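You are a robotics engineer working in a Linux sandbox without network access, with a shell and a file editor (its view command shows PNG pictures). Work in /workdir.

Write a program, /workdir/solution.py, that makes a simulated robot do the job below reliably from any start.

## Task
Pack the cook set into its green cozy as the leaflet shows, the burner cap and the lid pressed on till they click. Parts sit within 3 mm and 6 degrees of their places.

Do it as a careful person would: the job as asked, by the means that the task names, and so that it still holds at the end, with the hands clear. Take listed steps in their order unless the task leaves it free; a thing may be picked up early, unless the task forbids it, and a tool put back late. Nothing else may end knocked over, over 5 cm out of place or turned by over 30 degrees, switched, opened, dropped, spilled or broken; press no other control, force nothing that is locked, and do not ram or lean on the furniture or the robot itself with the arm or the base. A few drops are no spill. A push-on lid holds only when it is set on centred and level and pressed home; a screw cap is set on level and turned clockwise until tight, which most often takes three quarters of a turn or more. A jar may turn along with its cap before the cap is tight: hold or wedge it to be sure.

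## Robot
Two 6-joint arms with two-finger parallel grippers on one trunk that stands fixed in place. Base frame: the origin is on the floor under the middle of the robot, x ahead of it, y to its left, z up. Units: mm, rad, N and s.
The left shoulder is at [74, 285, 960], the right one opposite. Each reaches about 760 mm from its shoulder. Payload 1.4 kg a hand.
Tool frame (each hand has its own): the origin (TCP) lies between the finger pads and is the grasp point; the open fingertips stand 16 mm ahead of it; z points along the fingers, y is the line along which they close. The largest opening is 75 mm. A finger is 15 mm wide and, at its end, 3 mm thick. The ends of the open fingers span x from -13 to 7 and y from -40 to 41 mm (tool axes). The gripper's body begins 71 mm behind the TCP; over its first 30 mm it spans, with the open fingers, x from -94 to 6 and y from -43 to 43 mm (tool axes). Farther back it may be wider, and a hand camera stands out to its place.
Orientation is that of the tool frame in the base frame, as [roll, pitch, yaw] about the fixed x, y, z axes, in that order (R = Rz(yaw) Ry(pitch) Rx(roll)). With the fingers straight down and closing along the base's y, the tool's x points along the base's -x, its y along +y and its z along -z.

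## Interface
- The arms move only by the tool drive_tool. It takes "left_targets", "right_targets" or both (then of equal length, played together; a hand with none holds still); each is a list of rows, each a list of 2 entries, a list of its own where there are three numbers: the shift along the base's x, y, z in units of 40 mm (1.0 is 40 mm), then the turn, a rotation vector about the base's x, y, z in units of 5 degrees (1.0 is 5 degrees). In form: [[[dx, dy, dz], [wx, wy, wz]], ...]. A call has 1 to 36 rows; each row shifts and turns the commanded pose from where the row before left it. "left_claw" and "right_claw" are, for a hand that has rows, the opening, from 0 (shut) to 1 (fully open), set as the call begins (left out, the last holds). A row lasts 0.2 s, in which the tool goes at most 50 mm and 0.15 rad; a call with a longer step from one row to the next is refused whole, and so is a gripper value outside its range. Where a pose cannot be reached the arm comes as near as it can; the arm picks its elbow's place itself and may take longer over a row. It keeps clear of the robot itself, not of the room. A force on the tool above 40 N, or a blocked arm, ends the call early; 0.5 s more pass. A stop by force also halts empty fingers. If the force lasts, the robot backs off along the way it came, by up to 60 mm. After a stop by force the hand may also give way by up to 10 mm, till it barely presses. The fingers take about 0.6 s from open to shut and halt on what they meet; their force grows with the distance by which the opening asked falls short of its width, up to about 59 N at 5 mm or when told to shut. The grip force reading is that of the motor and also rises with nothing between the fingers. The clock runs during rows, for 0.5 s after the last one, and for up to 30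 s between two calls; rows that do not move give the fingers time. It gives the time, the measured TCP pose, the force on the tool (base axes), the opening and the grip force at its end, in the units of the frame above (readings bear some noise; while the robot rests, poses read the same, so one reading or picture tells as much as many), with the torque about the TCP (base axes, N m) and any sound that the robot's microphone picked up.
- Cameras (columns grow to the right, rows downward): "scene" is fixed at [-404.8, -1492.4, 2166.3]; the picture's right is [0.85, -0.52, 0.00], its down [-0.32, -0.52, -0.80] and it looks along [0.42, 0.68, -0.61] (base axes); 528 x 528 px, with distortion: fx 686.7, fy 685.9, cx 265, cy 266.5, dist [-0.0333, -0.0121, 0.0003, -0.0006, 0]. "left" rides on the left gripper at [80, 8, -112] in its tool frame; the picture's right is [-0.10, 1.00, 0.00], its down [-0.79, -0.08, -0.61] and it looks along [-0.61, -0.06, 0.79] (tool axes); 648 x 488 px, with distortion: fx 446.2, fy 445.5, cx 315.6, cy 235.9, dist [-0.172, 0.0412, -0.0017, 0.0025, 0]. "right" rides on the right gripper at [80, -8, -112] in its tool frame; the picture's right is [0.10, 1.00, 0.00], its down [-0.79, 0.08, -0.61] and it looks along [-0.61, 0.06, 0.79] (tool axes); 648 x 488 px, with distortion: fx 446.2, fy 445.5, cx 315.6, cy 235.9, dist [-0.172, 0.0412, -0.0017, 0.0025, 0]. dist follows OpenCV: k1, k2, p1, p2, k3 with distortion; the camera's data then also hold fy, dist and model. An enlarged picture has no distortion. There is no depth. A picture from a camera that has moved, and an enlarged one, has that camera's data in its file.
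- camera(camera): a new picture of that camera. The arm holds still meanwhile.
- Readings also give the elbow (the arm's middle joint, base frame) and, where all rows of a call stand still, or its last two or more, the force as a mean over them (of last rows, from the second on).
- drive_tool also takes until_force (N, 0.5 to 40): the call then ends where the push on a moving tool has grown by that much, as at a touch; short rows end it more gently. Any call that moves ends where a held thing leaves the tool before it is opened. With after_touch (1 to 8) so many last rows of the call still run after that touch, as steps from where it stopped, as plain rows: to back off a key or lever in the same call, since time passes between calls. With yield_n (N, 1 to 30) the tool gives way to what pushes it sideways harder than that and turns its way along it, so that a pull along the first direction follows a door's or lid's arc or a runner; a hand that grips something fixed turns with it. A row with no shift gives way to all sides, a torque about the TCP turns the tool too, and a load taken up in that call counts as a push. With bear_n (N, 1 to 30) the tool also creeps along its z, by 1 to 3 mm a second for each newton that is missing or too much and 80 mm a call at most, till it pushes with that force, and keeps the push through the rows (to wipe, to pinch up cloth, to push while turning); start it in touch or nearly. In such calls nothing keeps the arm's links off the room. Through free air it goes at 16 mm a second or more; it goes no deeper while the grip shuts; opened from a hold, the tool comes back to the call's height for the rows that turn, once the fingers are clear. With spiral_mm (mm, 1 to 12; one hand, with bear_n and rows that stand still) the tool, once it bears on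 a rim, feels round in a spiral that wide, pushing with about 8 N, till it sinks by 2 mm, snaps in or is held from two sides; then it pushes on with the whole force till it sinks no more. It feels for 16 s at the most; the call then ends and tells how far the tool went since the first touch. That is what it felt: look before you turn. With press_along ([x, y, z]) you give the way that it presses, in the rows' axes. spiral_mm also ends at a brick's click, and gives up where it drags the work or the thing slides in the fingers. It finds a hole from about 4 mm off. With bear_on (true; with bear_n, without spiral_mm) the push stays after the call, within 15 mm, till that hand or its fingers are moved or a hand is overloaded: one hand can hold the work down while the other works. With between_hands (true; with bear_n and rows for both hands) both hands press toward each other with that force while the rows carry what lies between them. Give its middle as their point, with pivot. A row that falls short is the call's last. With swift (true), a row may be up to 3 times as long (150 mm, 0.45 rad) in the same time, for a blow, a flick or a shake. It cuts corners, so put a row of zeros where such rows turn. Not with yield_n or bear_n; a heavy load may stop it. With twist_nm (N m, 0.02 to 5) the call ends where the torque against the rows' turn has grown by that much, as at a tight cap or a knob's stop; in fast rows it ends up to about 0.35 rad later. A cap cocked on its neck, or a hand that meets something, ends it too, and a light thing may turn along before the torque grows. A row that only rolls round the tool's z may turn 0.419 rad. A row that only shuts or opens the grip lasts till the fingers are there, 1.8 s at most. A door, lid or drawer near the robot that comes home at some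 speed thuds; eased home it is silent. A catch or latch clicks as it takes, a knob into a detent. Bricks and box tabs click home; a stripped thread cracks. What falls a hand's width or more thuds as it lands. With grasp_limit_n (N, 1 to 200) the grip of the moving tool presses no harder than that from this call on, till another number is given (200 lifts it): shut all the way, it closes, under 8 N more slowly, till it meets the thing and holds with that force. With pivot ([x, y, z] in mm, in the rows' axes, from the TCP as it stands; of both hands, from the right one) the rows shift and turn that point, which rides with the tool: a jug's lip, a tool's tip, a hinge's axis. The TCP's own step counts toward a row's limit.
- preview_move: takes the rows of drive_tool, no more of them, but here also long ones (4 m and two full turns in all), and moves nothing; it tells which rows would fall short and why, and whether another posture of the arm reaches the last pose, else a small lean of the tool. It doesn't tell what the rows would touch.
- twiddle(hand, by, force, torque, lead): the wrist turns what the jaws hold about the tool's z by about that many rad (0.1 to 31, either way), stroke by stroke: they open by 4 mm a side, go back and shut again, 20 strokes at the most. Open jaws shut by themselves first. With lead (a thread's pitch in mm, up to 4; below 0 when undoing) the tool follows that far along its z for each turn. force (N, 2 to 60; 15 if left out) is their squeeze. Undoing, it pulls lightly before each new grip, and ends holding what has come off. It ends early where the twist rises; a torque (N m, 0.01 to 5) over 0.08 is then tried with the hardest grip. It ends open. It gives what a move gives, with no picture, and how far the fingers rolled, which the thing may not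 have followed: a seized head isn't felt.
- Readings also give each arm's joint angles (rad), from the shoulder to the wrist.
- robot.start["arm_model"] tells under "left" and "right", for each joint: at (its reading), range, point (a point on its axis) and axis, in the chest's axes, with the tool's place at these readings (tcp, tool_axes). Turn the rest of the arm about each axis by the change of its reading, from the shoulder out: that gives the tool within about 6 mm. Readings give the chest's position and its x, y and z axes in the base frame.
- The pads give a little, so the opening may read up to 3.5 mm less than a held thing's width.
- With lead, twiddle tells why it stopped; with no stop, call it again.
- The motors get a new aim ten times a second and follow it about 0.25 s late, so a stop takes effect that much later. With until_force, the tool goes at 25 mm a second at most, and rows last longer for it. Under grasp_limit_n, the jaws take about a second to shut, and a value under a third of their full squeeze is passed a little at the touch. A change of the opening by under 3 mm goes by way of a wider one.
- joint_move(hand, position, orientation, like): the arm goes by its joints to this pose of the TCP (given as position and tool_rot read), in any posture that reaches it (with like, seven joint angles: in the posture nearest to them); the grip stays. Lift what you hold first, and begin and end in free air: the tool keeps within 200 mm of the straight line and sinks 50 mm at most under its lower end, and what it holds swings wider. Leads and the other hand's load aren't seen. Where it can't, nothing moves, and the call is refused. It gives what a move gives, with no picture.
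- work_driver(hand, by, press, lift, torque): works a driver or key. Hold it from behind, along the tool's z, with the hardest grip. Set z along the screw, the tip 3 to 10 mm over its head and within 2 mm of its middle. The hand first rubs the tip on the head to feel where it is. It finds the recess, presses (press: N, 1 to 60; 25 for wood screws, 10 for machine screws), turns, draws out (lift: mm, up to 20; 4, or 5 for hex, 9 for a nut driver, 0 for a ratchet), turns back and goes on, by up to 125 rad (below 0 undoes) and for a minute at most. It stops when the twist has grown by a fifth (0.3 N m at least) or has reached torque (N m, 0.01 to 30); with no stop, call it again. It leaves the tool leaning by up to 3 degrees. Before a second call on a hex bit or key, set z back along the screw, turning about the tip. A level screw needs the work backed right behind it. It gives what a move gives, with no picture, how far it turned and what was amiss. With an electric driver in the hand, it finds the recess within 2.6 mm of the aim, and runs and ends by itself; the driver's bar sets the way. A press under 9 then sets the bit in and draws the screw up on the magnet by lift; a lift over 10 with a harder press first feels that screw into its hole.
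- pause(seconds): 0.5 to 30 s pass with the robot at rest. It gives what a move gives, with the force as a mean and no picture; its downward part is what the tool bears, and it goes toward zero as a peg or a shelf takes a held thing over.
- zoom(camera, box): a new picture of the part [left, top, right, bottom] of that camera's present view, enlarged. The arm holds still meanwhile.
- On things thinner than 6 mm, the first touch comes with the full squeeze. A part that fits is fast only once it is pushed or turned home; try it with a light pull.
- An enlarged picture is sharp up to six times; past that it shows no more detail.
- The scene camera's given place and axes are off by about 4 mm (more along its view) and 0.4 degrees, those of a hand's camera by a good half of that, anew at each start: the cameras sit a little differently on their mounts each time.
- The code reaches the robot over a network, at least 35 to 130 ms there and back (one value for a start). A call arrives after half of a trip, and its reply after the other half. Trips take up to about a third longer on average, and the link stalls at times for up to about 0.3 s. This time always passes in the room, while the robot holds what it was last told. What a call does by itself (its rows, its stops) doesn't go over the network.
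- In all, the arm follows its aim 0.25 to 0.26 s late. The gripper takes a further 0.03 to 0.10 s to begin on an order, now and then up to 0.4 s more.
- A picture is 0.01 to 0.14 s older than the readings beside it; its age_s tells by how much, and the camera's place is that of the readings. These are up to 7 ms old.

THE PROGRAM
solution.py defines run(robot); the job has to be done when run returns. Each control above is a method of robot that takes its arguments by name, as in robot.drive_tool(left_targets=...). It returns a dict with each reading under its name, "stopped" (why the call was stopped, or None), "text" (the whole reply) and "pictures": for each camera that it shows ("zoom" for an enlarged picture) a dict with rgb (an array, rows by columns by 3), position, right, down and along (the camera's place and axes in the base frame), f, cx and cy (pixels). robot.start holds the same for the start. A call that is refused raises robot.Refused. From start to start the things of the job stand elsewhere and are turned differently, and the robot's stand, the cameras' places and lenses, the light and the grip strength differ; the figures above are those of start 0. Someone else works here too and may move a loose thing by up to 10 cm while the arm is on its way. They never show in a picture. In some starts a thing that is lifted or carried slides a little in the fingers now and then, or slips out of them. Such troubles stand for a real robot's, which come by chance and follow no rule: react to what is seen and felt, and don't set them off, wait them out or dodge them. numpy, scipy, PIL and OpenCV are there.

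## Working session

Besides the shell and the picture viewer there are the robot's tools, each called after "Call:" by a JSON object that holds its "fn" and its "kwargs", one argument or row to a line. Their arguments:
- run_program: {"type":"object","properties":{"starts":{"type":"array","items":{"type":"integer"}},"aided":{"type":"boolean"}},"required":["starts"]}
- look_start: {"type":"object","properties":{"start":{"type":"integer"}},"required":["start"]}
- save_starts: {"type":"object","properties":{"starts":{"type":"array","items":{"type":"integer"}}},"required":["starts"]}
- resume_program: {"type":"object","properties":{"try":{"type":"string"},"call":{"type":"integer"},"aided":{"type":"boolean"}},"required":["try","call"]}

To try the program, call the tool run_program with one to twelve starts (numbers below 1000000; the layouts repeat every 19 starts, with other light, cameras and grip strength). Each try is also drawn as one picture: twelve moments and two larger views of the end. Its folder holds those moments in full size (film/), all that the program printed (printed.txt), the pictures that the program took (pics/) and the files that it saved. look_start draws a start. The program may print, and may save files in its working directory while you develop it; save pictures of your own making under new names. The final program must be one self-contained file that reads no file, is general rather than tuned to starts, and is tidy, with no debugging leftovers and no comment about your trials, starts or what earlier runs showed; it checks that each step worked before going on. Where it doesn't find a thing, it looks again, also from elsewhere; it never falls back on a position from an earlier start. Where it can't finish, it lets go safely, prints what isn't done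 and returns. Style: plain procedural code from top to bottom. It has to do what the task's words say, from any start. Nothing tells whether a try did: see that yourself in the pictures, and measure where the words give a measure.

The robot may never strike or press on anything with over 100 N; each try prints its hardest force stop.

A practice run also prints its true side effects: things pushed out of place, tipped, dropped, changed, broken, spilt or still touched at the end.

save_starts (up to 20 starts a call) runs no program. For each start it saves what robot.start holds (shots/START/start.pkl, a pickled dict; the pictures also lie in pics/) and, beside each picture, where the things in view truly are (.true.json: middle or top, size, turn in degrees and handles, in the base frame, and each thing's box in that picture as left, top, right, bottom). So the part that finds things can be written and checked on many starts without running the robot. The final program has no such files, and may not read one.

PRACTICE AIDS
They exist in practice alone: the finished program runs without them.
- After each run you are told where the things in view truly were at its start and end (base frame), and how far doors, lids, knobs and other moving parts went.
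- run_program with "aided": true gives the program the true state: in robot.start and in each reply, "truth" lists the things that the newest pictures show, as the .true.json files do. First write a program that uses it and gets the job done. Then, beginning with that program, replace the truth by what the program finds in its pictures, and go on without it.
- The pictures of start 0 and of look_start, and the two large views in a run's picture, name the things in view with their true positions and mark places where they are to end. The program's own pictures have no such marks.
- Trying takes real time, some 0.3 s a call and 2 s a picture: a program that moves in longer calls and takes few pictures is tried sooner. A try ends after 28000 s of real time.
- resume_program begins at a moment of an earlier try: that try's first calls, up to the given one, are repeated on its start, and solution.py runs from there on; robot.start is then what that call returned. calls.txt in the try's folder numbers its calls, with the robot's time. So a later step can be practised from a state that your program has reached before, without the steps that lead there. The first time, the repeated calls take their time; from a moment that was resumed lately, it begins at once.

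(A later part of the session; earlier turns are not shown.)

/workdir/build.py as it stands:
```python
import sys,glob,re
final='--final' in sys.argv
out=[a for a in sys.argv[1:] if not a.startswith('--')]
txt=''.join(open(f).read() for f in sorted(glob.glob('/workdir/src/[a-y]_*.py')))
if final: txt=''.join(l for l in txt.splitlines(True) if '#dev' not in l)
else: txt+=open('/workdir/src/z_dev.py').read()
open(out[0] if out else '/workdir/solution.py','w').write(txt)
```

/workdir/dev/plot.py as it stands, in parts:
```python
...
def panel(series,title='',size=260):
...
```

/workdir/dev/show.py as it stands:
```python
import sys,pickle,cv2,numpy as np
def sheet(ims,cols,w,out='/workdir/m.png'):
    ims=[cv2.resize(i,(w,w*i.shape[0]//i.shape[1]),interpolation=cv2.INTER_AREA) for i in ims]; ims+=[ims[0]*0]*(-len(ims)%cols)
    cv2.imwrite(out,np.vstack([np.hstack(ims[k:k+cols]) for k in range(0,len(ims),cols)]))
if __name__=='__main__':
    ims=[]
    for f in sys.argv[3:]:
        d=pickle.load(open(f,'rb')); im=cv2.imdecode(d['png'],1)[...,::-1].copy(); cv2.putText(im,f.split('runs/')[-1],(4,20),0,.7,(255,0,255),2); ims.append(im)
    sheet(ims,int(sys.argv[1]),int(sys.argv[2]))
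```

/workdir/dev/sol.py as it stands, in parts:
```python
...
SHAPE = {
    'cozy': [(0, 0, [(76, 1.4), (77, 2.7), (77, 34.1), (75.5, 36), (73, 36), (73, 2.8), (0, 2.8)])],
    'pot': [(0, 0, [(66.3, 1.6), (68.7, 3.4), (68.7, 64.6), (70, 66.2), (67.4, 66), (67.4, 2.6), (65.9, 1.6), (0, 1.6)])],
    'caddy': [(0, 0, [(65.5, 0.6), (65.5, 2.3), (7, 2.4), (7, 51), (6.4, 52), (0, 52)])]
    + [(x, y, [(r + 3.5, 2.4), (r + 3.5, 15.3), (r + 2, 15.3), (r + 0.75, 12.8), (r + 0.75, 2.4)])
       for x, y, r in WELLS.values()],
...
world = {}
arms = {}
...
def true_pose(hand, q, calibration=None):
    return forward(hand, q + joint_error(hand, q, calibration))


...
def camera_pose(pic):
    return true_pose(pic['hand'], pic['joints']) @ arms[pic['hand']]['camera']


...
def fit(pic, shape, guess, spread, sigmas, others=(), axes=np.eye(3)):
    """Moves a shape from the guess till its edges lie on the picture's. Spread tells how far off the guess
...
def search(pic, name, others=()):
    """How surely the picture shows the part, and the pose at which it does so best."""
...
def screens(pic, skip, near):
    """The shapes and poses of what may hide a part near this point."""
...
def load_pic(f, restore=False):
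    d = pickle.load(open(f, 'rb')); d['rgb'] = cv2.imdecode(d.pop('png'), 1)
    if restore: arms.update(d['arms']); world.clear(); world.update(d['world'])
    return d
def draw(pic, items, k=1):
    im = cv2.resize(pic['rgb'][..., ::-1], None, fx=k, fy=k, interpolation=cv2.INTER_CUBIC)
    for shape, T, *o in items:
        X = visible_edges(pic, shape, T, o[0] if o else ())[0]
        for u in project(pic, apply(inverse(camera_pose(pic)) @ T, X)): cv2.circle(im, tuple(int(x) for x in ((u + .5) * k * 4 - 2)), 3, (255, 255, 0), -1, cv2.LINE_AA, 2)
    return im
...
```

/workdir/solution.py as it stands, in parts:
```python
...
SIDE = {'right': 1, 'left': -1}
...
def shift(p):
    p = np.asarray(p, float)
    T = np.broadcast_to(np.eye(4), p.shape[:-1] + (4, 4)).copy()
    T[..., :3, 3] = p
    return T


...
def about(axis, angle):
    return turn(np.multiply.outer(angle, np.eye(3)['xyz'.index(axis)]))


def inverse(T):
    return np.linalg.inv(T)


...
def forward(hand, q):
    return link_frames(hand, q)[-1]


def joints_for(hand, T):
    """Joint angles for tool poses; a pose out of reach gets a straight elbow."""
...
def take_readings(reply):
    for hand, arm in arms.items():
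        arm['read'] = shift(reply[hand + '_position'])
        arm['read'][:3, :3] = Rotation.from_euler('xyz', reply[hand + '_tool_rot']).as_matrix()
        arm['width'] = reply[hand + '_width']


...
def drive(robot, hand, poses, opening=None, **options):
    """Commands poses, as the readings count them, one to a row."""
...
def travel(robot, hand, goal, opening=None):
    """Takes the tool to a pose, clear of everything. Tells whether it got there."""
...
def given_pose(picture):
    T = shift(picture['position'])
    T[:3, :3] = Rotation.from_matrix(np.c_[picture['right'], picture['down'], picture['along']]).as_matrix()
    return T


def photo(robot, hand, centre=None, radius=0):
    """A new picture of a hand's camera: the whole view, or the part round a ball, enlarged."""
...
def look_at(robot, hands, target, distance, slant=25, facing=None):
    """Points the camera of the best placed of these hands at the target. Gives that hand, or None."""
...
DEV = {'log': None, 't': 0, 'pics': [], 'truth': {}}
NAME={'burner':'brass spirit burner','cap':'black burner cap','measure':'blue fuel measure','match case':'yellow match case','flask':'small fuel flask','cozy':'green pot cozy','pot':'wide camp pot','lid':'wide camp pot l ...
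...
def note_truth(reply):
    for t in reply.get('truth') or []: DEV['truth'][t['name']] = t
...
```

```bash
cd /workdir && head -60 runs/011_start15/log.txt | cut -c1-220; echo; sed -n 12,50p runs/011_start12/log.txt | cut -c1-200
```

```text
   74 cozy scores 0.71 0.75 0.00 0.00 0.56 0.74 0.77 0.77 0.76 0.76 0.78 0.85 0.61 0.79
   74 calib 12 top 750.94 rms 0.71 [0.1 -1.5 0.9 0.7 -0.6 -0.7 0.0 0.2 0.0 0.2 0.2 -0.0] [-0.5 -1.6 0.5 1.8 -1.1 -0.5 -0.0 0.3 0.1 0.4 -0.1 -0.0]
   83 confirm cozy right 15 0.81 [-10.7 0.1 2.4] tilt 0.2/0 
   95 confirm pot left 16 0.73 [-11.4 -0.5 3.2] tilt 0.4/0 
  101 confirm lid left 17 0.79 [-8.7 -0.8 1.3] tilt 0.5/0 
  113 confirm caddy right 18 0.85 [-11.2 -0.7 2.0] tilt 0.5/0 yaw -98.6/-98 
  124 confirm burner right 19 0.74 [-10.0 -1.8 -0.9] tilt 0.5/0 
  132 confirm match case right 20 0.73 [-9.9 -1.6 0.0] tilt 0.9/0 
  139 confirm measure right 21 0.71 [-10.4 -0.1 0.6] tilt 0.5/0 
  148 confirm flask right 22 0.72 [-11.4 0.8 -0.1] tilt 0.1/0 
  159 confirm cap right 23 0.87 [-10.1 -1.8 0.2] tilt 0.3/0 
  168 confirm pot left 24 0.74 [-11.1 -0.6 3.2] tilt 0.2/0 
  168 PLAN pot left True g1 lean 25 cost 0.4 (pick 0.1 put 0.3)
  186   approach 27 0.58 moved [4.5 0.0 -2.0] [1.1 0.3 0.0] tool [15.3 -2.0 43.3]
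  190   settle 0 [1.1 0.5 -0.1] droop [0.6 0.3 -0.1]
  190   approach 28 0.54 moved [-1.1 -2.0 0.4] [-0.9 -0.5 0.2] tool [4.2 -0.8 7.2]
  192     lag [-1.6 0.4 -1.2]
  193     lag [-1.6 0.4 -1.2]
  194     lag [-1.8 0.4 -1.1]
  196   grip width 2.70 off [1.3 1.7 -1.6]
  198   held 29 0.53 moved [0.1 0.1 -0.7] [-0.2 0.0 0.8]
  198   heading 320.00 0.66
  205   held 30 0.49 moved [-0.0 -0.2 -0.3] [0.0 -0.1 -0.2]
  205   steer 30 0.84 h 39 miss [-6.5 7.4 6.1] 1.23 TRUE pot-cozy [-5.0 7.0]
  214   settle 2 [1.1 -1.8 1.7] droop [3.4 -2.7 5.1]
  214   held 31 0.49 moved [0.1 -0.0 -0.1] [-0.0 0.0 -0.0]
  214   steer 31 0.84 h 39 miss [-4.5 3.4 -4.0] 1.49 TRUE pot-cozy [-3.0 4.0]
  223   settle 2 [0.5 -0.7 -1.2] droop [4.2 -2.3 5.1]
  223   held 32 0.49 moved [-0.0 -0.0 0.0] [0.0 -0.0 -0.0]
  223   steer 32 0.69 h 39 miss [-3.5 2.5 -1.6] 1.45 TRUE pot-cozy [-1.0 4.0]
  226   settle 0 [-0.1 0.5 0.1] droop [4.1 -2.0 5.2]
  226   held 33 0.48 moved [0.0 -0.0 -0.0] [0.0 0.0 -0.0]
  226   steer 33 0.64 h 39 miss [-2.3 1.7 -2.4] 1.26 TRUE pot-cozy [0.0 5.0]
  226   held 34 0.48 moved [-0.0 0.0 0.0] [-0.0 0.0 0.0]
  226   steer 34 0.65 h 6 miss [-3.2 -0.7 28.8] 1.25 TRUE pot-cozy [0.0 5.0]
  233   settle 1 [0.4 -0.4 0.8] droop [4.7 -2.4 6.3]
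  233   held 35 0.47 moved [-0.4 0.5 0.6] [-0.1 -0.1 0.2]
  233   steer 35 0.63 h 6 miss [-3.2 3.3 -0.3] 1.23 TRUE pot-cozy [1.0 0.0]
  242   settle 2 [-1.7 0.7 -2.1] droop [3.9 -1.8 4.2]
  242   held 36 0.47 moved [0.4 -0.4 -0.6] [0.0 0.1 -0.2]
  242   steer 36 0.72 h 6 miss [-2.8 2.5 3.5] 1.44 TRUE pot-cozy [2.0 -1.0]
  246   settle 0 [-0.4 -0.2 -0.7] droop [3.7 -1.9 3.8]
  246   held 37 0.47 moved [0.1 0.0 -0.1] [0.0 0.0 -0.0]
  246   steer 37 0.70 h 6 miss [-2.8 2.4 0.3] 1.22 TRUE pot-cozy [2.0 -1.0]
  255   settle 2 [-0.5 0.7 -1.0] droop [4.7 -1.6 5.3]
  255   held 38 0.46 moved [0.0 -0.0 -0.1] [-0.0 0.0 0.0]
  255   steer 38 0.68 h 6 miss [-2.4 -1.8 -0.9] 1.28 TRUE pot-cozy [2.0 -1.0]
  258   settle 0 [0.1 0.3 -0.0] droop [4.8 -1.4 5.3]
  258   held 39 0.47 moved [-0.2 0.2 0.4] [-0.0 -0.0 0.0]
  258   steer 39 0.67 h 6 miss [-3.6 -1.3 -0.4] 1.33 TRUE pot-cozy [1.0 0.0]
  264   settle 1 [0.4 -0.4 -0.3] droop [5.3 -1.2 4.1]
  273   held 40 0.53 moved [0.1 0.1 0.2] [-0.0 0.1 0.2]
  279   settle 1 [-0.9 1.3 -0.9] droop [3.0 1.7 2.4]
  280     lag [-0.7 1.9 -3.0]
  282     lag [-1.0 1.6 -1.7]
  282     lag [-1.9 1.5 -1.3]
  291 confirm pot left 41 0.73 [-11.4 -0.3 3.4] tilt 0.3/0 
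  291 PLAN pot left True g1 lean 30 cost 0.4 (pick 0.2 put 0.2)
  300   approach 43 0.56 moved [4.6 -1.1 -2.1] [0.9 0.3 -0.0] tool [20.7 -4.1 44.9]
  307   settle 1 [-0.6 0.8 -1.2] droop [1.3 2.2 0.7]

  172 confirm cap right 24 0.77 [-3.6 3.2 1.3] tilt 0.4/0 
  180 confirm pot left 25 0.72 [-7.5 4.0 5.8] tilt 0.2/0 
  180 PLAN pot left True g0 lean 25 cost 0.3 (pick 0.1 put 0.2)
  196   approach 28 0.73 moved [2.8 1.1 -1.8] [-0.4 0.2 -0.1] tool [19.8 2.5 40.9]
  200   settle 0 [0.9 0.7 -0.0] droop [0.5 0.4 -0.0]
  200   approach 29 0.55 moved [0.7 -1.0 -0.4] [-0.1 0.1 -3.4] tool [0.9 0.4 11.1]
  202     lag [0.9 -0.7 -0.9]
  203     lag [0.5 -2.1 0.0]
  205   grip width 2.70 off [-0.8 0.6 0.3]
  207   held 30 0.54 moved [1.7 0.7 -1.1] [0.1 -0.1 -0.3]
  207   heading 5.00 0.12
  211   held 31 0.44 moved [-0.1 0.3 0.9] [-0.2 0.0 0.7]
  211   steer 31 0.84 h 39 miss [-4.2 6.4 10.2] 1.26 TRUE pot-cozy [-3.0 4.0]
  221   settle 2 [-0.1 -0.7 0.7] droop [4.1 -2.1 4.3]
  221   held 32 0.43 moved [-0.1 0.1 -0.1] [-0.0 -0.1 0.0]
  221   steer 32 0.81 h 39 miss [0.3 1.3 -1.3] 1.04 TRUE pot-cozy [0.0 -1.0]
  221   held 33 0.43 moved [0.0 0.0 -0.0] [-0.0 0.0 -0.0]
  221   steer 33 0.82 h 6 miss [1.3 1.3 30.9] 1.06 TRUE pot-cozy [0.0 -1.0]
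  225   settle 0 [0.2 -0.5 0.0] droop [4.2 -2.4 4.3]
  225   held 34 0.42 moved [0.6 0.4 -0.9] [-0.0 0.1 0.1]
  225   steer 34 0.87 h 6 miss [-0.3 2.3 -0.2] 1.20 TRUE pot-cozy [0.0 0.0]
  231   settle 1 [-0.4 -0.6 0.5] droop [4.7 -3.0 4.9]
  231   held 35 0.42 moved [-0.3 -0.2 0.3] [0.0 -0.1 -0.1]
  231   steer 35 0.88 h 6 miss [0.1 2.1 -1.4] 1.22 TRUE pot-cozy [1.0 0.0]
  237   settle 1 [0.1 -0.1 -0.2] droop [5.0 -2.6 4.3]
  237   held 36 0.42 moved [-0.1 -0.0 0.1] [-0.0 -0.0 -0.0]
  237   steer 36 0.87 h 6 miss [0.8 2.7 -1.0] 1.18 TRUE pot-cozy [0.0 0.0]
  240   settle 0 [0.0 -0.3 0.4] droop [5.0 -2.8 4.5]
  240   held 37 0.42 moved [0.0 0.1 -0.1] [-0.0 0.0 0.0]
  240   steer 37 0.88 h 6 miss [-0.1 2.3 -0.8] 1.30 TRUE pot-cozy [0.0 0.0]
  244   settle 0 [0.5 0.5 -0.7] droop [5.3 -2.5 4.1]
  244   held 38 0.41 moved [0.1 -0.0 -0.1] [0.0 0.0 -0.0]
  244   steer 38 0.88 h 6 miss [0.0 1.7 -0.1] 1.22 TRUE pot-cozy [0.0 -1.0]
  253   settle 2 [0.4 -0.7 1.0] droop [4.6 -2.3 3.6]
  258   held 39 0.56 moved [-0.2 -0.7 -0.3] [0.2 -0.0 -0.8]
  265   settle 1 [-0.9 0.7 0.9] droop [3.2 -0.8 3.0]
  266     lag [-2.5 0.0 -3.2]
  267     lag [-2.7 0.0 -1.9]
  268     lag [-2.7 0.3 -1.4]
```

```bash
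cd /workdir && grep -n "PLAN\|confirm cozy\|inspect\|REPLY\|LOST\|route\|lowered\|moved?" runs/011_start15/log.txt | cut -c1-200 | head -40; python3 - <<'EOF'
import pickle,glob
last=None
for f in sorted(glob.glob('/workdir/runs/011_start15/p/*.pkl')):
    d=pickle.load(open(f,'rb')); t=d['truth'].get('green pot cozy')
    if t and t['centre']!=last: last=t['centre']; print(f[-7:-4],last,end='; ')
EOF
```

```text
3:   83 confirm cozy right 15 0.81 [-10.7 0.1 2.4] tilt 0.2/0 
13:  168 PLAN pot left True g1 lean 25 cost 0.4 (pick 0.1 put 0.3)
58:  291 PLAN pot left True g1 lean 30 cost 0.4 (pick 0.2 put 0.2)
106:  420 PLAN pot left True g1 lean 30 cost 0.3 (pick 0.2 put 0.1)
148:  530 PLAN pot left True g1 lean 30 cost 0.3 (pick 0.2 put 0.1)
179:  588   lowered 0.50 TRUE pot-cozy [1.0 1.0]
180:  597 inspect pot 85 0.41 miss [-0.8 -2.9 -6.3] 1.08 yaw -0.0 TRUE pot-cozy [1.0 0.0]
182:  603 PLAN pot left True g1 lean 25 cost 1.7 (pick 1.4 put 0.3)
222:  720 moved? cap 0.47 [-70.1 -250.6 -7.5] tilt 0.2/0
224:  732 PLAN pot right True g1 lean 35 cost 0.4 (pick 0.3 put 0.0)
230:  806 PLAN pot right True g1 lean 35 cost 0.3 (pick 0.3 put 0.0)
274:  925 PLAN pot left True g0 lean 30 cost 0.3 (pick 0.1 put 0.1)
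001 [504.0, -20.0, 767.0]; 035 [505.0, -10.0, 767.0]; 036 [506.0, -10.0, 767.0]; 037 [508.0, -9.0, 767.0]; 038 [509.0, -8.0, 767.0]; 039 [510.0, -5.0, 767.0]; 040 [511.0, 1.0, 767.0]; 052 [507.0, 11.0, 767.0]; 053 [502.0, 18.0, 767.0]; 054 [502.0, 23.0, 767.0]; 055 [498.0, 28.0, 767.0]; 056 [495.0, 32.0, 767.0]; 057 [490.0, 38.0, 767.0]; 067 [484.0, 44.0, 767.0]; 068 [481.0, 48.0, 767.0]; 069 [476.0, 52.0, 767.0]; 070 [472.0, 56.0, 767.0]; 071 [469.0, 60.0, 767.0]; 072 [464.0, 65.0, 767.0]; 082 [460.0, 68.0, 767.0]; 083 [456.0, 72.0, 767.0]; 084 [454.0, 73.0, 767.0]; 090 [446.0, 77.0, 767.0]; 096 [444.0, 80.0, 769.0]; 097 [444.0, 83.0, 771.0]; 098 [445.0, 85.0, 771.0]; 099 [446.0, 84.0, 768.0]; 100 [446.0, 91.0, 768.0]; 101 [442.0, 85.0, 767.0]; 105 [442.0, 84.0, 767.0]; 124 [441.0, 85.0, 767.0]; 125 [441.0, 86.0, 767.0]; 126 [442.0, 87.0, 767.0]; 128 [442.0, 87.0, 768.0]; 129 [436.0, 80.0, 767.0]; 140 [428.0, 84.0, 767.0]; 141 [419.0, 89.0, 767.0]; 142 [414.0, 92.0, 767.0]; 143 [408.0, 94.0, 767.0]; 144 [404.0, 97.0, 767.0]; 145 [397.0, 101.0, 767.0]; 
```

```bash
cd /workdir && cat > dev/v.py <<'EOF'
"""python3 dev/v.py run cols width n n n : pictures with the believed poses after they were taken"""
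import sys; sys.path.insert(0,'/workdir/dev')
from sol import *
from show import sheet
import glob,os
run=glob.glob('/workdir/runs/'+sys.argv[1])[0]; ims=[]
for n in sys.argv[4:]:
    raw=n.endswith('r'); n=int(n.rstrip('r')); p=load_pic(f'{run}/p/{n:03d}.pkl',True)
    f=f'{run}/p/{n+1:03d}.pkl'; items=[]
    if os.path.exists(f) and not raw:
        holds=arms[p['hand']]['holds']; q=load_pic(f,True); a=arms[p['hand']]
        if not(holds and a['holds']): a['holds']=holds
        items=[(SHAPE[k],T,screens(p,[k],T[:3,3])) for k,T in world['parts'].items() if not(a['holds'] and k==a['holds'][0])]
        if a['holds']: T=true_pose(p['hand'],p['joints'])@a['holds'][1]; items.append((SHAPE[a['holds'][0]],T,screens(p,[a['holds'][0]],T[:3,3])))
    im=draw(p,items); cv2.putText(im,str(n),(4,24),0,.9,(255,0,255),2); ims.append(im)
sheet(ims,int(sys.argv[2]),int(sys.argv[3]))
EOF
python3 dev/v.py 011_start15 3 530 27 28 29 30 33 36
```

```text
(no output)
```

View /workdir/m.png

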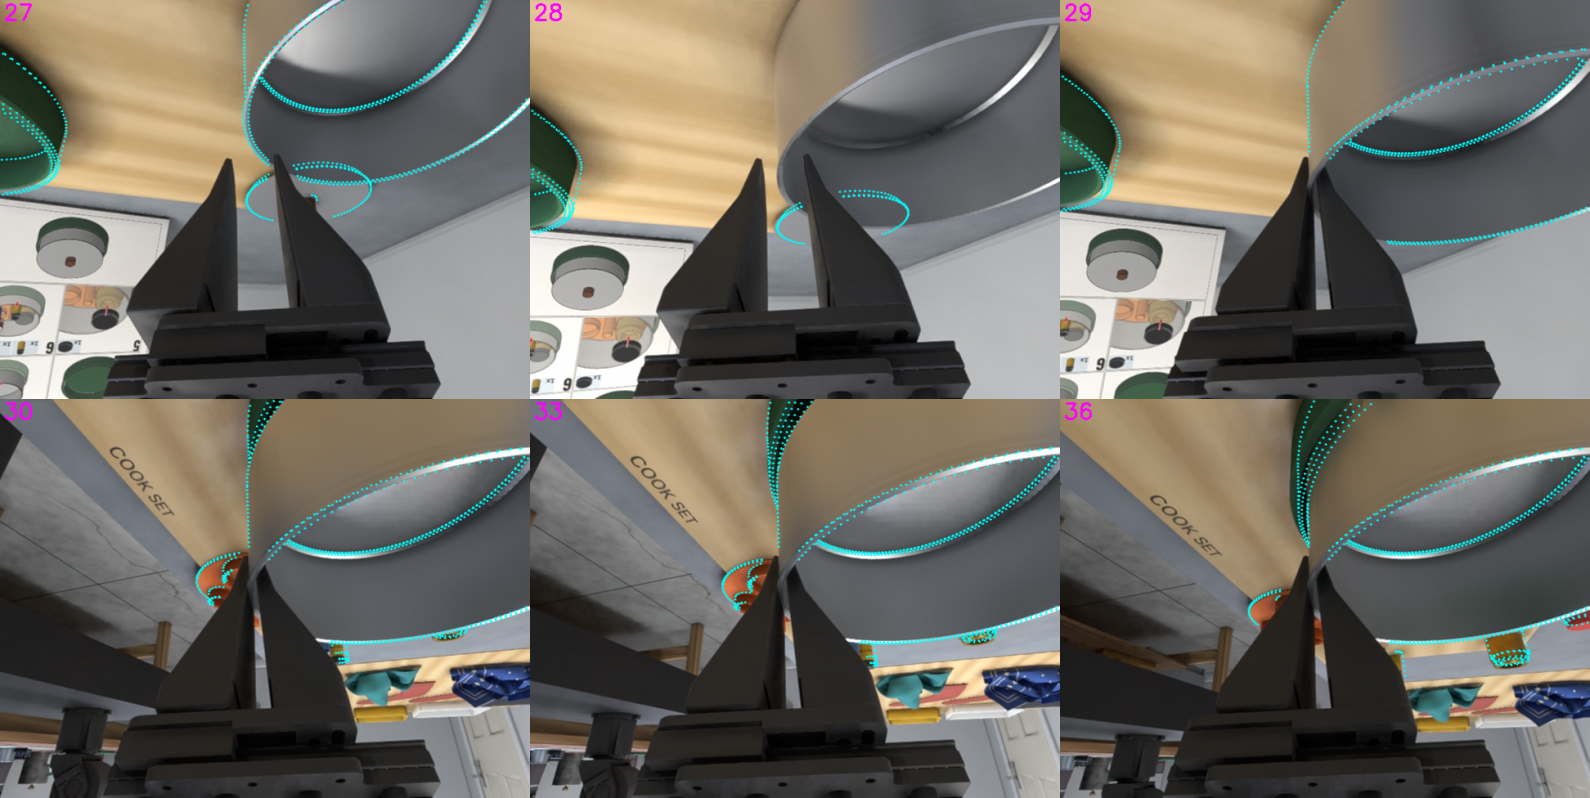

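```bash
cd /workdir && ls runs/008_start2 runs/009_start2 runs/007_start1 runs/006_start4; for r in 006_start4 008_start2 009_start2; do echo == $r; tail -n 22 runs/$r/solution.py | cut -c1-230; done
```

```text
runs/006_start4:
calls.txt
film
film.png
log.pkl
pics
printed.txt
solution.py

runs/007_start1:
calls.txt
film
film.png
log.pkl
log.txt
pics
printed.txt
solution.py

runs/008_start2:
calls.txt
film
film.png
fr.pkl
log.pkl
log.txt
pics
printed.txt
solution.py

runs/009_start2:
calls.txt
d.pkl
film
film.png
log.txt
pics
printed.txt
solution.py
== 006_start4
import sys; sys.path[:0]=['/workdir','/workdir/dev']
import lib0; from lib0 import init,goto,pic,zoom_at,truth,save,S
from k0 import *
def path_ok(h,T):
    p0,R0=S[h]; w=Ro.from_matrix(T[:3,:3]@R0.T).as_rotvec()
    return all(ok(h,T_(rv(w*s)@R0,p0+(T[:3,3]-p0)*s),0.03) for s in np.linspace(0.1,1,10))
def run(robot):
    init(robot); tr={t['name']:t for c in('scene','left','right') for t in robot.start['truth']}
    rng=np.random.default_rng(int(robot.start['left_position'][0]*10))
    for h,o,names in(('right','left',['cozy','caddy','caddy','burner','cap','flask','measure','match','cozy','caddy','burner','cap','flask','measure','match','cozy','caddy','cozy']),('left','right',['cozy','pot','lid','pot','cozy'
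        goto(o,[250,-SIDE[o]*420,960],down(-SIDE[o]*30))
        for n in names:
            if NAME[n] not in tr: continue
            t=tr[NAME[n]]; c=np.array(t['centre']); big=t['size'][0]>100
            for k in range(3000):
                R=down(rng.uniform(-110,110),rng.uniform(-15,35))
                T=T_(R,c-R@[-rng.uniform(20,70)*big-rng.uniform(0,30),0,rng.uniform(70,140) if big else rng.uniform(50,110)])
                cam=app(T,np.array([80,0,-112.])); web=app(T,np.array([-94,0,-60.]))
                if T[2,3]>850 and cam[2]>860 and web[2]>850 and max(T[0,3],cam[0],web[0])<tr[NAME['cozy']]['centre'][0]+140 and min(T[0,3],cam[0])>190 and path_ok(h,T): break
            else: continue
            goto(h,T[:3,3],R); p=pic(h,n); zoom_at(h,p,c,t['size'][0]*0.5+25,n)
    save()
== 008_start2
import lib0; from lib0 import init,goto,pic,zoom_at,truth,save,S
from k0 import *
def run(robot):
  with open('log.txt','w') as f, contextlib.redirect_stdout(f):
    init(robot); L=[]
    goto('left',[250,420,960],down(30))
    h='right'; rng=np.random.default_rng(0)
    for P,R in(([520,-150,880],down(30,25)),([380,-250,860],down(0,0))):
        goto(h,P,R,1); r=goto(h); q0=ik(h,T_(R,P))[0]; qc=q0.copy()
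        for k in range(40):
            qn=qc+rng.uniform(-1,1,6)*[.012,.012,.015,.03,.03,.04]-0.2*(qc-q0)
            A,B=fk(h,qc),fk(h,qn); row=[list((B-A)[:3,3]/80),list(np.degrees(Ro.from_matrix(B[:3,:3]@A[:3,:3].T).as_rotvec())/10)]
            r=robot.drive_tool(right_targets=[row,row,[[0,0,0],[0,0,0]]]); qc=qn
            e=[qc,ik(h,readT(r,h))[0],np.array(r['right_ft_force'])]
            if k%4==0: r=robot.pause(seconds=1.5); e.append(ik(h,readT(r,h))[0])
            L.append(e)
        S[h]=[B[:3,3],B[:3,:3]]
    pickle.dump(L,open('fr.pkl','wb'))
    goto(h,[400,-200,900],down(0,0))
    for w in(1,.5,0):
        goto(h,claw=w); goto(h); pic(h); lib0.zoom(h,[150,110,490,366])
    save()
== 009_start2
    if odd or reply['stopped']: note('REPLY', hand, reply['stopped'], odd)
def run(robot):
    for h in SIDE: arms[h]={'calibration':np.zeros(15),'holds':None,'parked':False}
    take_readings(robot.start)
    for h in SIDE: arms[h]['command']=arms[h]['read']
    world.update(top=749.,parts={},board=shift([450,0,749]))
    h='right'; rng=np.random.default_rng(1); L=[]
    seq=np.array([1,-.85,.7,-.55,.4,-.25,.1,0])
    def cart(T,a,seq=seq): return [shift(np.array([.6,.6,.8])*a*s)@T for s in seq]
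    def jnt(T,a,seq=seq): return list(forward(h,joints_for(h,T)+np.outer(seq,a)*1e-3))
    long=np.r_[np.linspace(1,0,14)*(-1)**np.arange(14)]
    D={'cart6':lambda T:cart(T,6),'jA':lambda T:jnt(T,[12,22,-22,20,20,20]),'jB':lambda T:jnt(T,[12,22,-22,20,20,20],long),'jC':lambda T:jnt(T,[9,18,-16,-16,-16,14],long),'jD':lambda T:jnt(T,[16,30,-30,25,25,25],long)}
    for k in range(8):
        T=shift([460+rng.uniform(-40,50),rng.uniform(-60,40),900])@about('z',np.radians(rng.uniform(30,70)))@about('y',np.pi-np.radians(rng.uniform(25,40)))
        travel(robot,h,T)
        for name in rng.permutation(list(D)):
            T=shift(rng.uniform(-4,4,3))@T
            drive(robot,h,D[name](T)); e=(arms[h]['read']-T)[:3,3]; r=np.degrees(turn_between(T,arms[h]['read']))
            sp=[2,4,8][rng.integers(3)]
            B=raised(T,-8); drive(robot,h,line(T,B,sp)); e2=(arms[h]['read']-B)[:3,3]
            drive(robot,h,[T]); L.append((name,sp,e,r,e2,k))
    pickle.dump(L,open('d.pkl','wb'))
```

```bash
cd /workdir && cat > exp.py <<'EOF'
def run(robot):
    for h in SIDE: arms[h]={'calibration':np.zeros(12),'holds':None,'parked':False,'droop':np.zeros(3)}
    take_readings(robot.start)
    for h,a in arms.items(): a['command']=a['read']
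    world.update(top=749.,parts={},board=shift([450,0,749])); L={}
    for h in SIDE:
        s=SIDE[h]; T=shift([470,-20*s,900])@about('z',np.radians(45*s))@about('y',np.pi-np.radians(20))
        travel(robot,h,T); q0=joints_for(h,T); o=[]
        tri=np.r_[np.arange(0,12),np.arange(12,-12,-1),np.arange(-12,13)]/12
        for x in tri:
            q=q0+x*np.array([.015,.024,-.024,.04,.04,.04]); drive(robot,h,[forward(h,q)]); o.append((q-q0,joints_for(h,arms[h]['read'])-q0))
        L[h]=np.array(o); o=[]
        rng=np.random.default_rng(0)
        for k in range(24):
            qa=joints_for(h,arms[h]['command']); q=q0+(-1)**k*np.array([.015,.024,-.024,.04,.04,.04])*rng.uniform(.8,1.5,6); n=[3,6,12][k//2%3]
            drive(robot,h,list(forward(h,np.linspace(qa,q,n+1)[1:]))); o.append((q-q0,joints_for(h,arms[h]['read'])-q0))
        L[h+'r']=np.array(o)
    pickle.dump(L,open('d.pkl','wb'))
EOF
python3 build.py && cat exp.py >> solution.py; cat dev/plot.py
```

```text
import numpy as np, cv2
def panel(series,title='',size=260):
    im=np.full((size,size,3),255,np.uint8); A=np.vstack([np.c_[x,y] for x,y,_ in series]); lo,hi=A.min(0),A.max(0); pad=(hi-lo)*.06+1e-9; lo,hi=lo-pad,hi+pad
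    f=lambda p:(int((p[0]-lo[0])/(hi[0]-lo[0])*size),int(size-(p[1]-lo[1])/(hi[1]-lo[1])*size))
    cv2.line(im,f([lo[0],0]),f([hi[0],0]),(200,200,200)); cv2.line(im,f([0,lo[1]]),f([0,hi[1]]),(200,200,200))
    for x,y,c in series:
        for p in zip(x,y): cv2.circle(im,f(p),2,c,-1)
    cv2.putText(im,'%s x%.3g..%.3g y%.3g..%.3g'%(title,lo[0],hi[0],lo[1],hi[1]),(2,12),0,.36,(0,0,0),1,cv2.LINE_AA); cv2.rectangle(im,(0,0),(size-1,size-1),(0,0,0))
    return im
```

Call:
{"fn": "run_program", "kwargs": {
  "starts": [15,12],
  "aided": true
}}

```text
start 15: the program ran to its end; ended at 206 s after 174 calls; force stops 0; side effects: none; picture: runs/012_start15/film.png
truly, at the start (base frame, mm): wide camp pot middle [374.0, 228.0, 782.0], turned -159.0 degrees; orange caddy middle [370.0, -188.0, 775.0], turned -98.0 degrees; brass spirit burner middle [593.0, -347.0, 768.0], turned -6.0 degrees; small fuel flask middle [612.0, -176.0, 774.0], turned 4.0 degrees; blue fuel measure middle [425.0, -337.0, 770.0], turned -149.0 degrees; yellow match case middle [444.0, -383.0, 774.0], turned -173.0 degrees; black burner cap middle [514.0, -242.0, 756.0], turned 180.0 degrees; wide camp pot lid middle [574.0, 300.0, 761.0], turned -73.0 degrees; cook set board middle [479.0, -20.0, 744.0], turned -90.0 degrees; green pot cozy middle [504.0, -20.0, 767.0], turned -90.0 degrees
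truly, at the end (base frame, mm): wide camp pot middle [374.0, 228.0, 782.0], turned -159.0 degrees; orange caddy middle [370.0, -188.0, 775.0], turned -98.0 degrees; brass spirit burner middle [593.0, -347.0, 768.0], turned -6.0 degrees; small fuel flask middle [612.0, -176.0, 774.0], turned 4.0 degrees; blue fuel measure middle [425.0, -337.0, 770.0], turned -149.0 degrees; yellow match case middle [444.0, -383.0, 774.0], turned -173.0 degrees; black burner cap middle [514.0, -242.0, 756.0], turned 180.0 degrees; wide camp pot lid middle [574.0, 300.0, 761.0], turned -73.0 degrees; green pot cozy middle [504.0, -20.0, 767.0], turned -90.0 degrees; cook set board middle [479.0, -20.0, 744.0], turned -90.0 degrees; cook set leaflet middle [775.0, -59.0, 873.0], turned -95.0 degrees

start 12: the program ran to its end; ended at 205 s after 174 calls; force stops 0; side effects: none; picture: runs/012_start12/film.png
truly, at the start (base frame, mm): wide camp pot middle [330.0, 255.0, 782.0], turned 84.0 degrees; orange caddy middle [380.0, -136.0, 775.0], turned 97.0 degrees; brass spirit burner middle [519.0, -50.0, 768.0], turned -90.0 degrees; small fuel flask middle [415.0, -276.0, 774.0], turned 107.0 degrees; blue fuel measure middle [330.0, -279.0, 770.0], turned 102.0 degrees; yellow match case middle [534.0, -111.0, 774.0], turned 125.0 degrees; black burner cap middle [520.0, -279.0, 756.0], turned 35.0 degrees; wide camp pot lid middle [535.0, 423.0, 761.0], turned 79.0 degrees; green pot cozy middle [454.0, 80.0, 767.0], turned -90.0 degrees; cook set board middle [429.0, 80.0, 744.0], turned -90.0 degrees; cook set leaflet middle [721.0, 56.0, 873.0], turned -93.0 degrees
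truly, at the end (base frame, mm): wide camp pot middle [330.0, 255.0, 782.0], turned 84.0 degrees; orange caddy middle [380.0, -136.0, 775.0], turned 97.0 degrees; brass spirit burner middle [519.0, -50.0, 768.0], turned -90.0 degrees; small fuel flask middle [415.0, -276.0, 774.0], turned 107.0 degrees; blue fuel measure middle [330.0, -279.0, 770.0], turned 102.0 degrees; yellow match case middle [534.0, -111.0, 774.0], turned 125.0 degrees; black burner cap middle [520.0, -279.0, 756.0], turned 35.0 degrees; wide camp pot lid middle [535.0, 423.0, 761.0], turned 79.0 degrees; green pot cozy middle [454.0, 80.0, 767.0], turned -90.0 degrees; cook set board middle [429.0, 80.0, 744.0], turned -90.0 degrees; cook set leaflet middle [721.0, 56.0, 873.0], turned -93.0 degrees; teal pack towel middle [465.0, -662.0, 761.0]
```

```bash
cd /workdir/dev && cat > f2.py <<'EOF'
import pickle,numpy as np,cv2
from plot import panel
rows=[]
for s in(15,12):
    L=pickle.load(open(f'../runs/012_start{s}/d.pkl','rb'))
    for h in('right','left'):
        A=L[h]*1e3; R=L[h+'r']*1e3
        rows.append(np.hstack([panel([(A[:,0,j],A[:,1,j]-A[:,0,j],(255,0,0)),(R[:,0,j],R[:,1,j]-R[:,0,j],(0,0,255))],'j%d'%(j+1),250) for j in range(6)]))
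        e=R[:,1]-R[:,0]; print(s,h,'band',np.round((e[1::2].mean(0)-e[0::2].mean(0))/2*[1,1,-1,1,1,1],1),'mid',np.round(e.mean(0),1),'sd',np.round((e[1::2].std(0)+e[0::2].std(0))/2,1))
cv2.imwrite('../m.png',np.vstack(rows))
EOF
python3 f2.py
```

```text
15 right band [2.8 7.7 3.3 3.5 5.1 5.3] mid [ 1.   0.1  2.5 -1.8  2.1  0.3] sd [1.8 4.5 7.3 5.5 2.6 2.2]
15 left band [2.6 6.5 0.6 2.1 3.8 3.6] mid [ 0.3 -0.4  4.4 -1.8 -1.3  1.1] sd [1.5 4.  6.2 4.4 2.5 1.9]
12 right band [3.3 7.2 3.  3.8 4.9 4.5] mid [ 0.7  0.   3.8 -2.   1.3  0.6] sd [1.4 2.8 5.5 4.5 2.8 2.5]
12 left band [2.6 9.2 5.5 5.9 4.4 4.6] mid [ 0.4 -0.9  5.9 -2.9 -0.5  0.6] sd [1.2 3.4 5.8 4.2 2.2 2.2]
```

View /workdir/m.png

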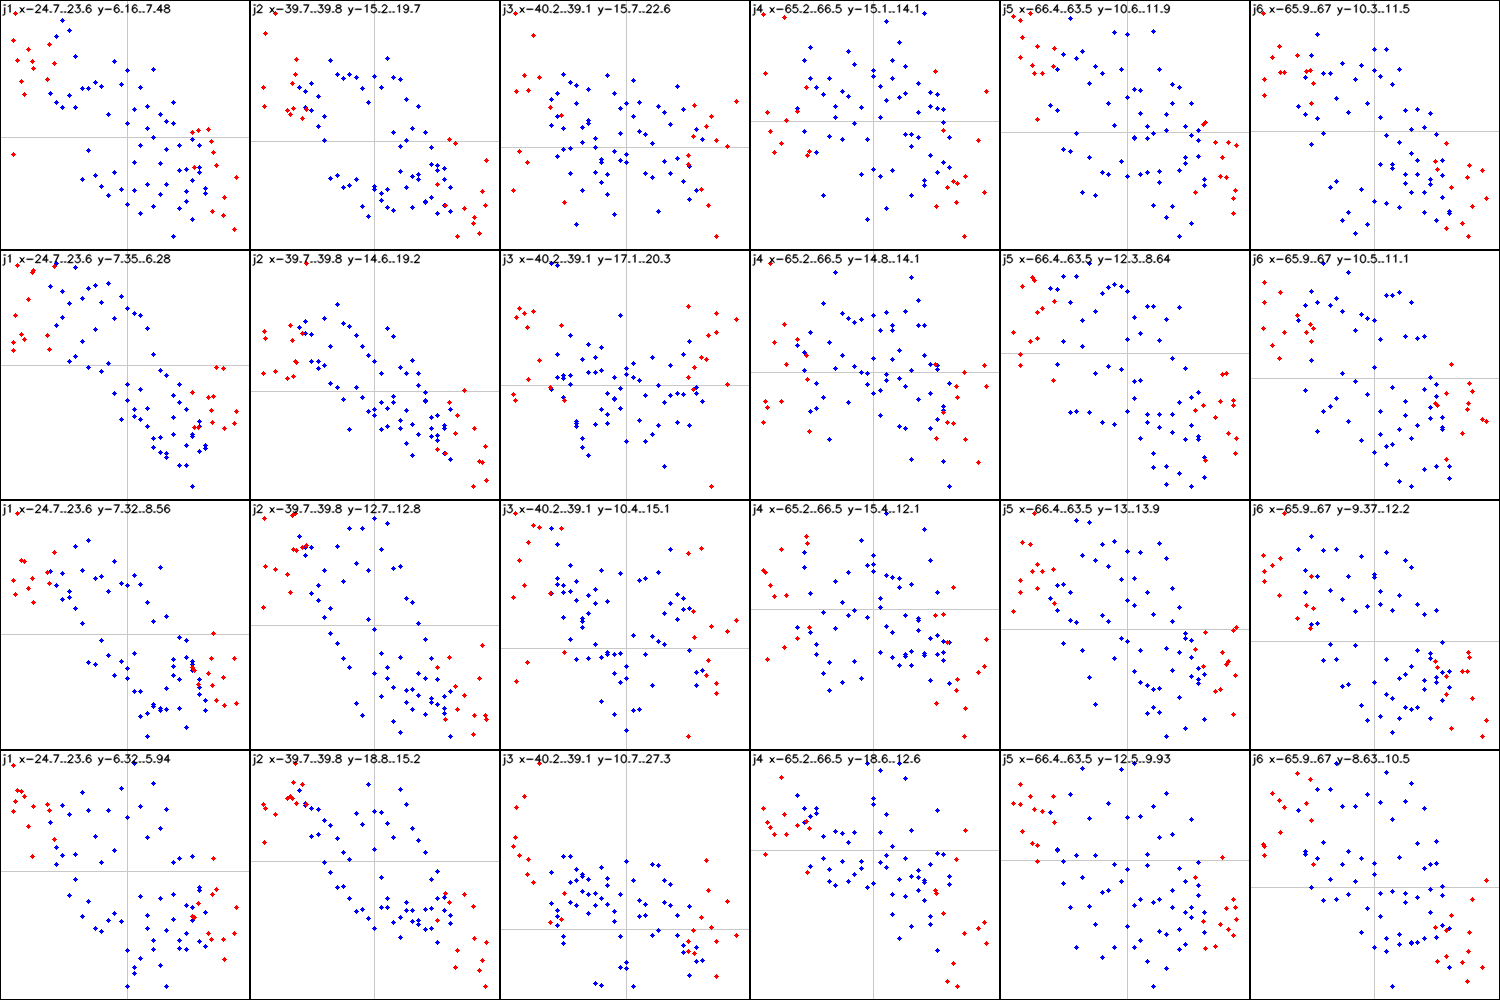

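```bash
cd /workdir/dev && python3 - <<'EOF'
import pickle,numpy as np
L=pickle.load(open('../runs/012_start15/d.pkl','rb')); A=L['right']*1e3
for j in range(6):
    if j in (0,1,3): print('c',' '.join('%3.0f'%v for v in A[:48,0,j]))
    print(j+1,' '.join('%3.0f'%v for v in A[:48,1,j]))
print('pitch',' '.join('%3.0f'%v for v in (A[:48,1]-A[:48,0])[:,1:4].sum(1)))
EOF
```

```text
c   0   1   2   4   5   6   7   9  10  11  12  14  15  14  12  11  10   9   7   6   5   4   2   1   0  -1  -2  -4  -5  -6  -7  -9 -10 -11 -12 -14 -15 -14 -12 -11 -10  -9  -7  -6  -5  -4  -2  -1
1   1  -0   2   4   5   5   8   9   8   8  10  13  12  12  12   9  10  11   7   7   9   5   5   3   4   2   2  -3  -2  -3  -5  -6  -6  -5  -6  -8 -13 -12 -11  -9  -8 -11  -8  -8  -8  -7  -4  -4
c   0   2   4   6   8  10  12  14  16  18  20  22  24  22  20  18  16  14  12  10   8   6   4   2   0  -2  -4  -6  -8 -10 -12 -14 -16 -18 -20 -22 -24 -22 -20 -18 -16 -14 -12 -10  -8  -6  -4  -2
2  -7  -6  -3  -4   4   4   3   9   8  15  16  18  18  17  17  17  17  19  14  16  17  15  16  10   9   3   3   3   1  -1  -3  -3 -12 -12 -12 -15 -17 -17 -16 -16 -16 -19 -17 -16 -14 -11 -13 -12
3  -1   0  -5   5 -10  -9  -3 -11  -9 -22 -20 -23 -21 -17 -17 -18 -28 -21  -8 -10 -13 -10 -14  -4  -2   7   6   2   3   0  10  10  25  24  17  15  25  25  12  13  14  18  17  16   9   8  11  12
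c   0   3   7  10  13  17  20  23  27  30  33  37  40  37  33  30  27  23  20  17  13  10   7   3   0  -3  -7 -10 -13 -17 -20 -23 -27 -30 -33 -37 -40 -37 -33 -30 -27 -23 -20 -17 -13 -10  -7  -3
4   5   4   9   4  16  15  11  21  19  33  35  38  38  37  36  32  39  28  17  20  22  15  18   7   6  -5  -5  -3  -5 -13 -18 -18 -35 -34 -28 -30 -39 -38 -25 -26 -24 -25 -20 -19 -11 -10 -13 -15
5   3   3   8   9  13  13  20  26  23  28  33  37  36  36  36  31  31  28  22  22  22  11  10   7   9   2   2  -7  -8 -11 -16 -16 -20 -20 -26 -31 -38 -35 -35 -32 -27 -29 -22 -22 -17 -14  -6  -6
6   5   5   6   7  12  12  20  21  20  25  33  34  33  33  33  32  27  25  18  19  19  14  14   8   7  -1  -1  -5 -12 -11 -17 -18 -22 -21 -27 -32 -38 -35 -34 -29 -27 -28 -24 -24 -20 -19 -12 -11
pitch  -3  -6  -5  -4  -3  -7  -9  -4  -9  -4  -3  -4  -5  -1   3   1   2   3   3   9  12  10  13  10  13   8  11  11  13   2   9  12   4   8  10   7  10   6   5   1   2  -3   1  -2  -3  -4  -8 -12
```

```bash
cd /workdir && cat > exp.py <<'EOF'
def run(robot):
    for h in SIDE: arms[h]={'calibration':np.zeros(12),'holds':None,'parked':False,'droop':np.zeros(3),'lens':robot.start['pictures'][h],'mask margin':2.0,'cast':np.zeros(2)}
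    take_readings(robot.start); note_truth(robot.start)
    for h,a in arms.items(): a['command']=a['read']; a['mount']=a['camera']=inverse(a['read'])@given_pose(a['lens'])
    world.update(top=749.,parts={},board=shift([450,0,749])); o=[]; h='right'
    c=np.array(DEV['truth'][NAME['caddy']]['centre'],float); look_at(robot,[h],c,200,35); q0=joints_for(h,arms[h]['command'])
    for x in np.r_[np.arange(0,10),np.arange(10,-10,-1),np.arange(-10,0)]/12:
        q=q0+x*np.array([.015,.024,-.024,.04,.04,.04]); r=drive(robot,h,[forward(h,q)]); A=arms[h]['read']
        r2=robot.pause(seconds=0.5); take_readings(r2); B=arms[h]['read']; p=photo(robot,h,c,85)
        o.append((q,A,B,arms[h]['read'],np.array(r[h+'_joint angles']),np.array(r2[h+'_joint angles'])))
    pickle.dump(o,open('d.pkl','wb'))
EOF
python3 build.py && cat exp.py >> solution.py
```

```text
(no output)
```

Call:
{"fn": "run_program", "kwargs": {
  "starts": [15],
  "aided": true
}}

```text
start 15: the program ran to its end; ended at 84 s after 123 calls; force stops 0; side effects: none; picture: runs/013_start15/film.png
truly, at the start (base frame, mm): wide camp pot middle [374.0, 228.0, 782.0], turned -159.0 degrees; orange caddy middle [370.0, -188.0, 775.0], turned -98.0 degrees; brass spirit burner middle [593.0, -347.0, 768.0], turned -6.0 degrees; small fuel flask middle [612.0, -176.0, 774.0], turned 4.0 degrees; blue fuel measure middle [425.0, -337.0, 770.0], turned -149.0 degrees; yellow match case middle [444.0, -383.0, 774.0], turned -173.0 degrees; black burner cap middle [514.0, -242.0, 756.0], turned 180.0 degrees; wide camp pot lid middle [574.0, 300.0, 761.0], turned -73.0 degrees; cook set board middle [479.0, -20.0, 744.0], turned -90.0 degrees; green pot cozy middle [504.0, -20.0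, 767.0], turned -90.0 degrees
truly, at the end (base frame, mm): wide camp pot middle [374.0, 228.0, 782.0], turned -159.0 degrees; orange caddy middle [370.0, -188.0, 775.0], turned -98.0 degrees; brass spirit burner middle [593.0, -347.0, 768.0], turned -6.0 degrees; small fuel flask middle [612.0, -176.0, 774.0], turned 4.0 degrees; blue fuel measure middle [425.0, -337.0, 770.0], turned -149.0 degrees; yellow match case middle [444.0, -383.0, 774.0], turned -173.0 degrees; black burner cap middle [514.0, -242.0, 756.0], turned 180.0 degrees; wide camp pot lid middle [574.0, 300.0, 761.0], turned -73.0 degrees; cook set board middle [479.0, -20.0, 744.0], turned -90.0 degrees; green pot cozy middle [504.0, -20.0, 767.0], turned -90.0 degrees; cook set leaflet middle [775.0, -59.0, 873.0], turned -95.0 degrees
```

```bash
cd /workdir/dev && export OMP_NUM_THREADS=1 && cat > f3.py <<'EOF'
from sol import *
import glob
o=pickle.load(open('../runs/013_start15/d.pkl','rb')); h='right'
P=[load_pic(f,True) for f in sorted(glob.glob('../runs/013_start15/p/*.pkl'))]
J=lambda T:joints_for(h,T); q0=o[0][0]
print(o[0][4],J(o[0][1]).round(3))
print('pause vs drive',np.abs([J(x[1])-J(x[2]) for x in o]).max(0).round(4),'cam vs',np.abs([J(x[3])-J(x[2]) for x in o]).max(0).round(4))
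R=np.array([x[4] for x in o]); print('angles rest diff',np.abs(R-np.array([x[5] for x in o])).max(0))
for j in (0,1,3,4): print('a%d'%j,' '.join('%3.0f'%v for v in (R[:,j]-R[0,j])*1e3))
Q=np.array([J(x[1]) for x in o])
for j in (0,1,2,3): print('q%d'%j,' '.join('%3.0f'%v for v in (Q[:,j]-Q[0,j])*1e3))
sc,T=search(P[0],'caddy'); S=[]
for p in P:
    T=fit(p,SHAPE['caddy'],T,(30,30,30,10,10,10),(6,4,3,2,1,1)); S.append(inverse(camera_pose(p))@T); p['T']=T
W=P[0]['T']; V=np.array([J(W@inverse(s)@inverse(arms[h]['camera'])) for s in S])
for j in (0,1,2,3): print('v%d'%j,' '.join('%3.0f'%v for v in (V[:,j]-V[0,j])*1e3))
X=np.array([p['T'][:3,3] for p in P]); print('caddy as seen, step sd',np.diff(X,axis=0).std(0)/1.41)
EOF
python3 f3.py
```

```text
[0.351 0.283 0.    2.049 0.63  1.585 0.091] [0.351 0.282 2.05  0.63  1.586 0.091]
pause vs drive [0.0032 0.0026 0.0035 0.0029 0.0023 0.0022] cam vs [0.0018 0.0033 0.0061 0.0048 0.0025 0.0032]
angles rest diff [0.004 0.002 0.    0.002 0.002 0.002 0.002]
a0   0   2   2   5   2   3   5   5   7  10  10  10   7   9   7   7   5   5   3   2   3   2   2   0  -2  -7  -9  -7  -5 -12  -9 -12 -11  -9  -7  -9  -9  -9  -4  -5
a1   0   0   3   5  12  10  12  12  12  14  14  14  15  15  15  15  15  15  15   8   8   7   8   3   3   3   3   1  -5  -5  -9 -11  -9  -9  -9  -9  -9  -5  -4  -4
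a3   0   0   2   2  -2  -2  -3  -3  -5  -5  -5  -7  -9  -9  -9  -7  -5  -5  -2   7   7   7   7  12  12  12  12  12  19  19  24  26  26  26  26  26  26  14  12  12
a4   0   0   4   4  12  12  18  18  23  23  23  26  24  24  18  16  12  12   7   0   0  -5  -7 -14 -14 -17 -17 -19 -30 -30 -37 -37 -35 -37 -33 -33 -30 -12 -12 -12
q0   0   0   1   4   1   4   5   4   7  11  10  10   6   8   7   7   5   6   4   2   3   1   2  -1  -2  -7  -8  -9  -6 -13  -8 -10  -8  -9  -7  -9  -9  -7  -3  -5
q1   0   0   3   5  13  10  11  12  12  14  13  14  15  17  16  16  16  14  15   9   9   8   8   4   4   3   3   3  -6  -6 -10 -10 -10  -9  -9  -9  -9  -4  -3  -4
q2   0   0   2   1  -5  -1  -4  -3  -6  -7  -7  -8  -8 -10  -9  -9  -6  -4  -3   6   5   5   6  12  12  12  13  11  19  19  25  25  25  25  24  25  25  12  12  11
q3   0  -0   3   3  13  11  17  16  22  24  23  26  24  27  19  18  13  10   8   0   1  -4  -7 -14 -14 -16 -17 -18 -29 -29 -37 -38 -36 -34 -31 -32 -29 -12 -12 -11
v0   0   0   0   4   3   3   4   4   6  10  10  10  10  10  10  10   9   9   7   7   7   6   6   4   3  -3  -4  -4  -6  -8  -8  -8  -8  -8  -8  -8  -8  -8  -5  -5
v1   0  -0   3   4  11  11  11  12  12  13  13  13  15  16  16  16  16  15  16   9   9   9   8   4   4   3   2   2  -6  -6  -9 -10 -11 -10 -11 -11 -10  -6  -5  -5
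v2   0   0   2   2  -3  -3  -4  -4  -7  -7  -7  -8  -9  -9  -8  -8  -6  -5  -3   6   5   6   6  12  13  13  14  13  21  21  25  26  27  27  27  27  26  14  13  13
v3   0  -0   3   2  13  13  17  17  23  23  24  26  25  25  17  17  12  11   8   0   1  -7  -7 -15 -15 -17 -18 -20 -30 -31 -38 -38 -38 -37 -34 -34 -31 -14 -13 -13
caddy as seen, step sd [0.1074174  0.17578687 0.12012827]
```

```bash
cd /workdir && python3 dev/v.py 011_start15 3 530 26 85 85r
```

```text
(no output)
```

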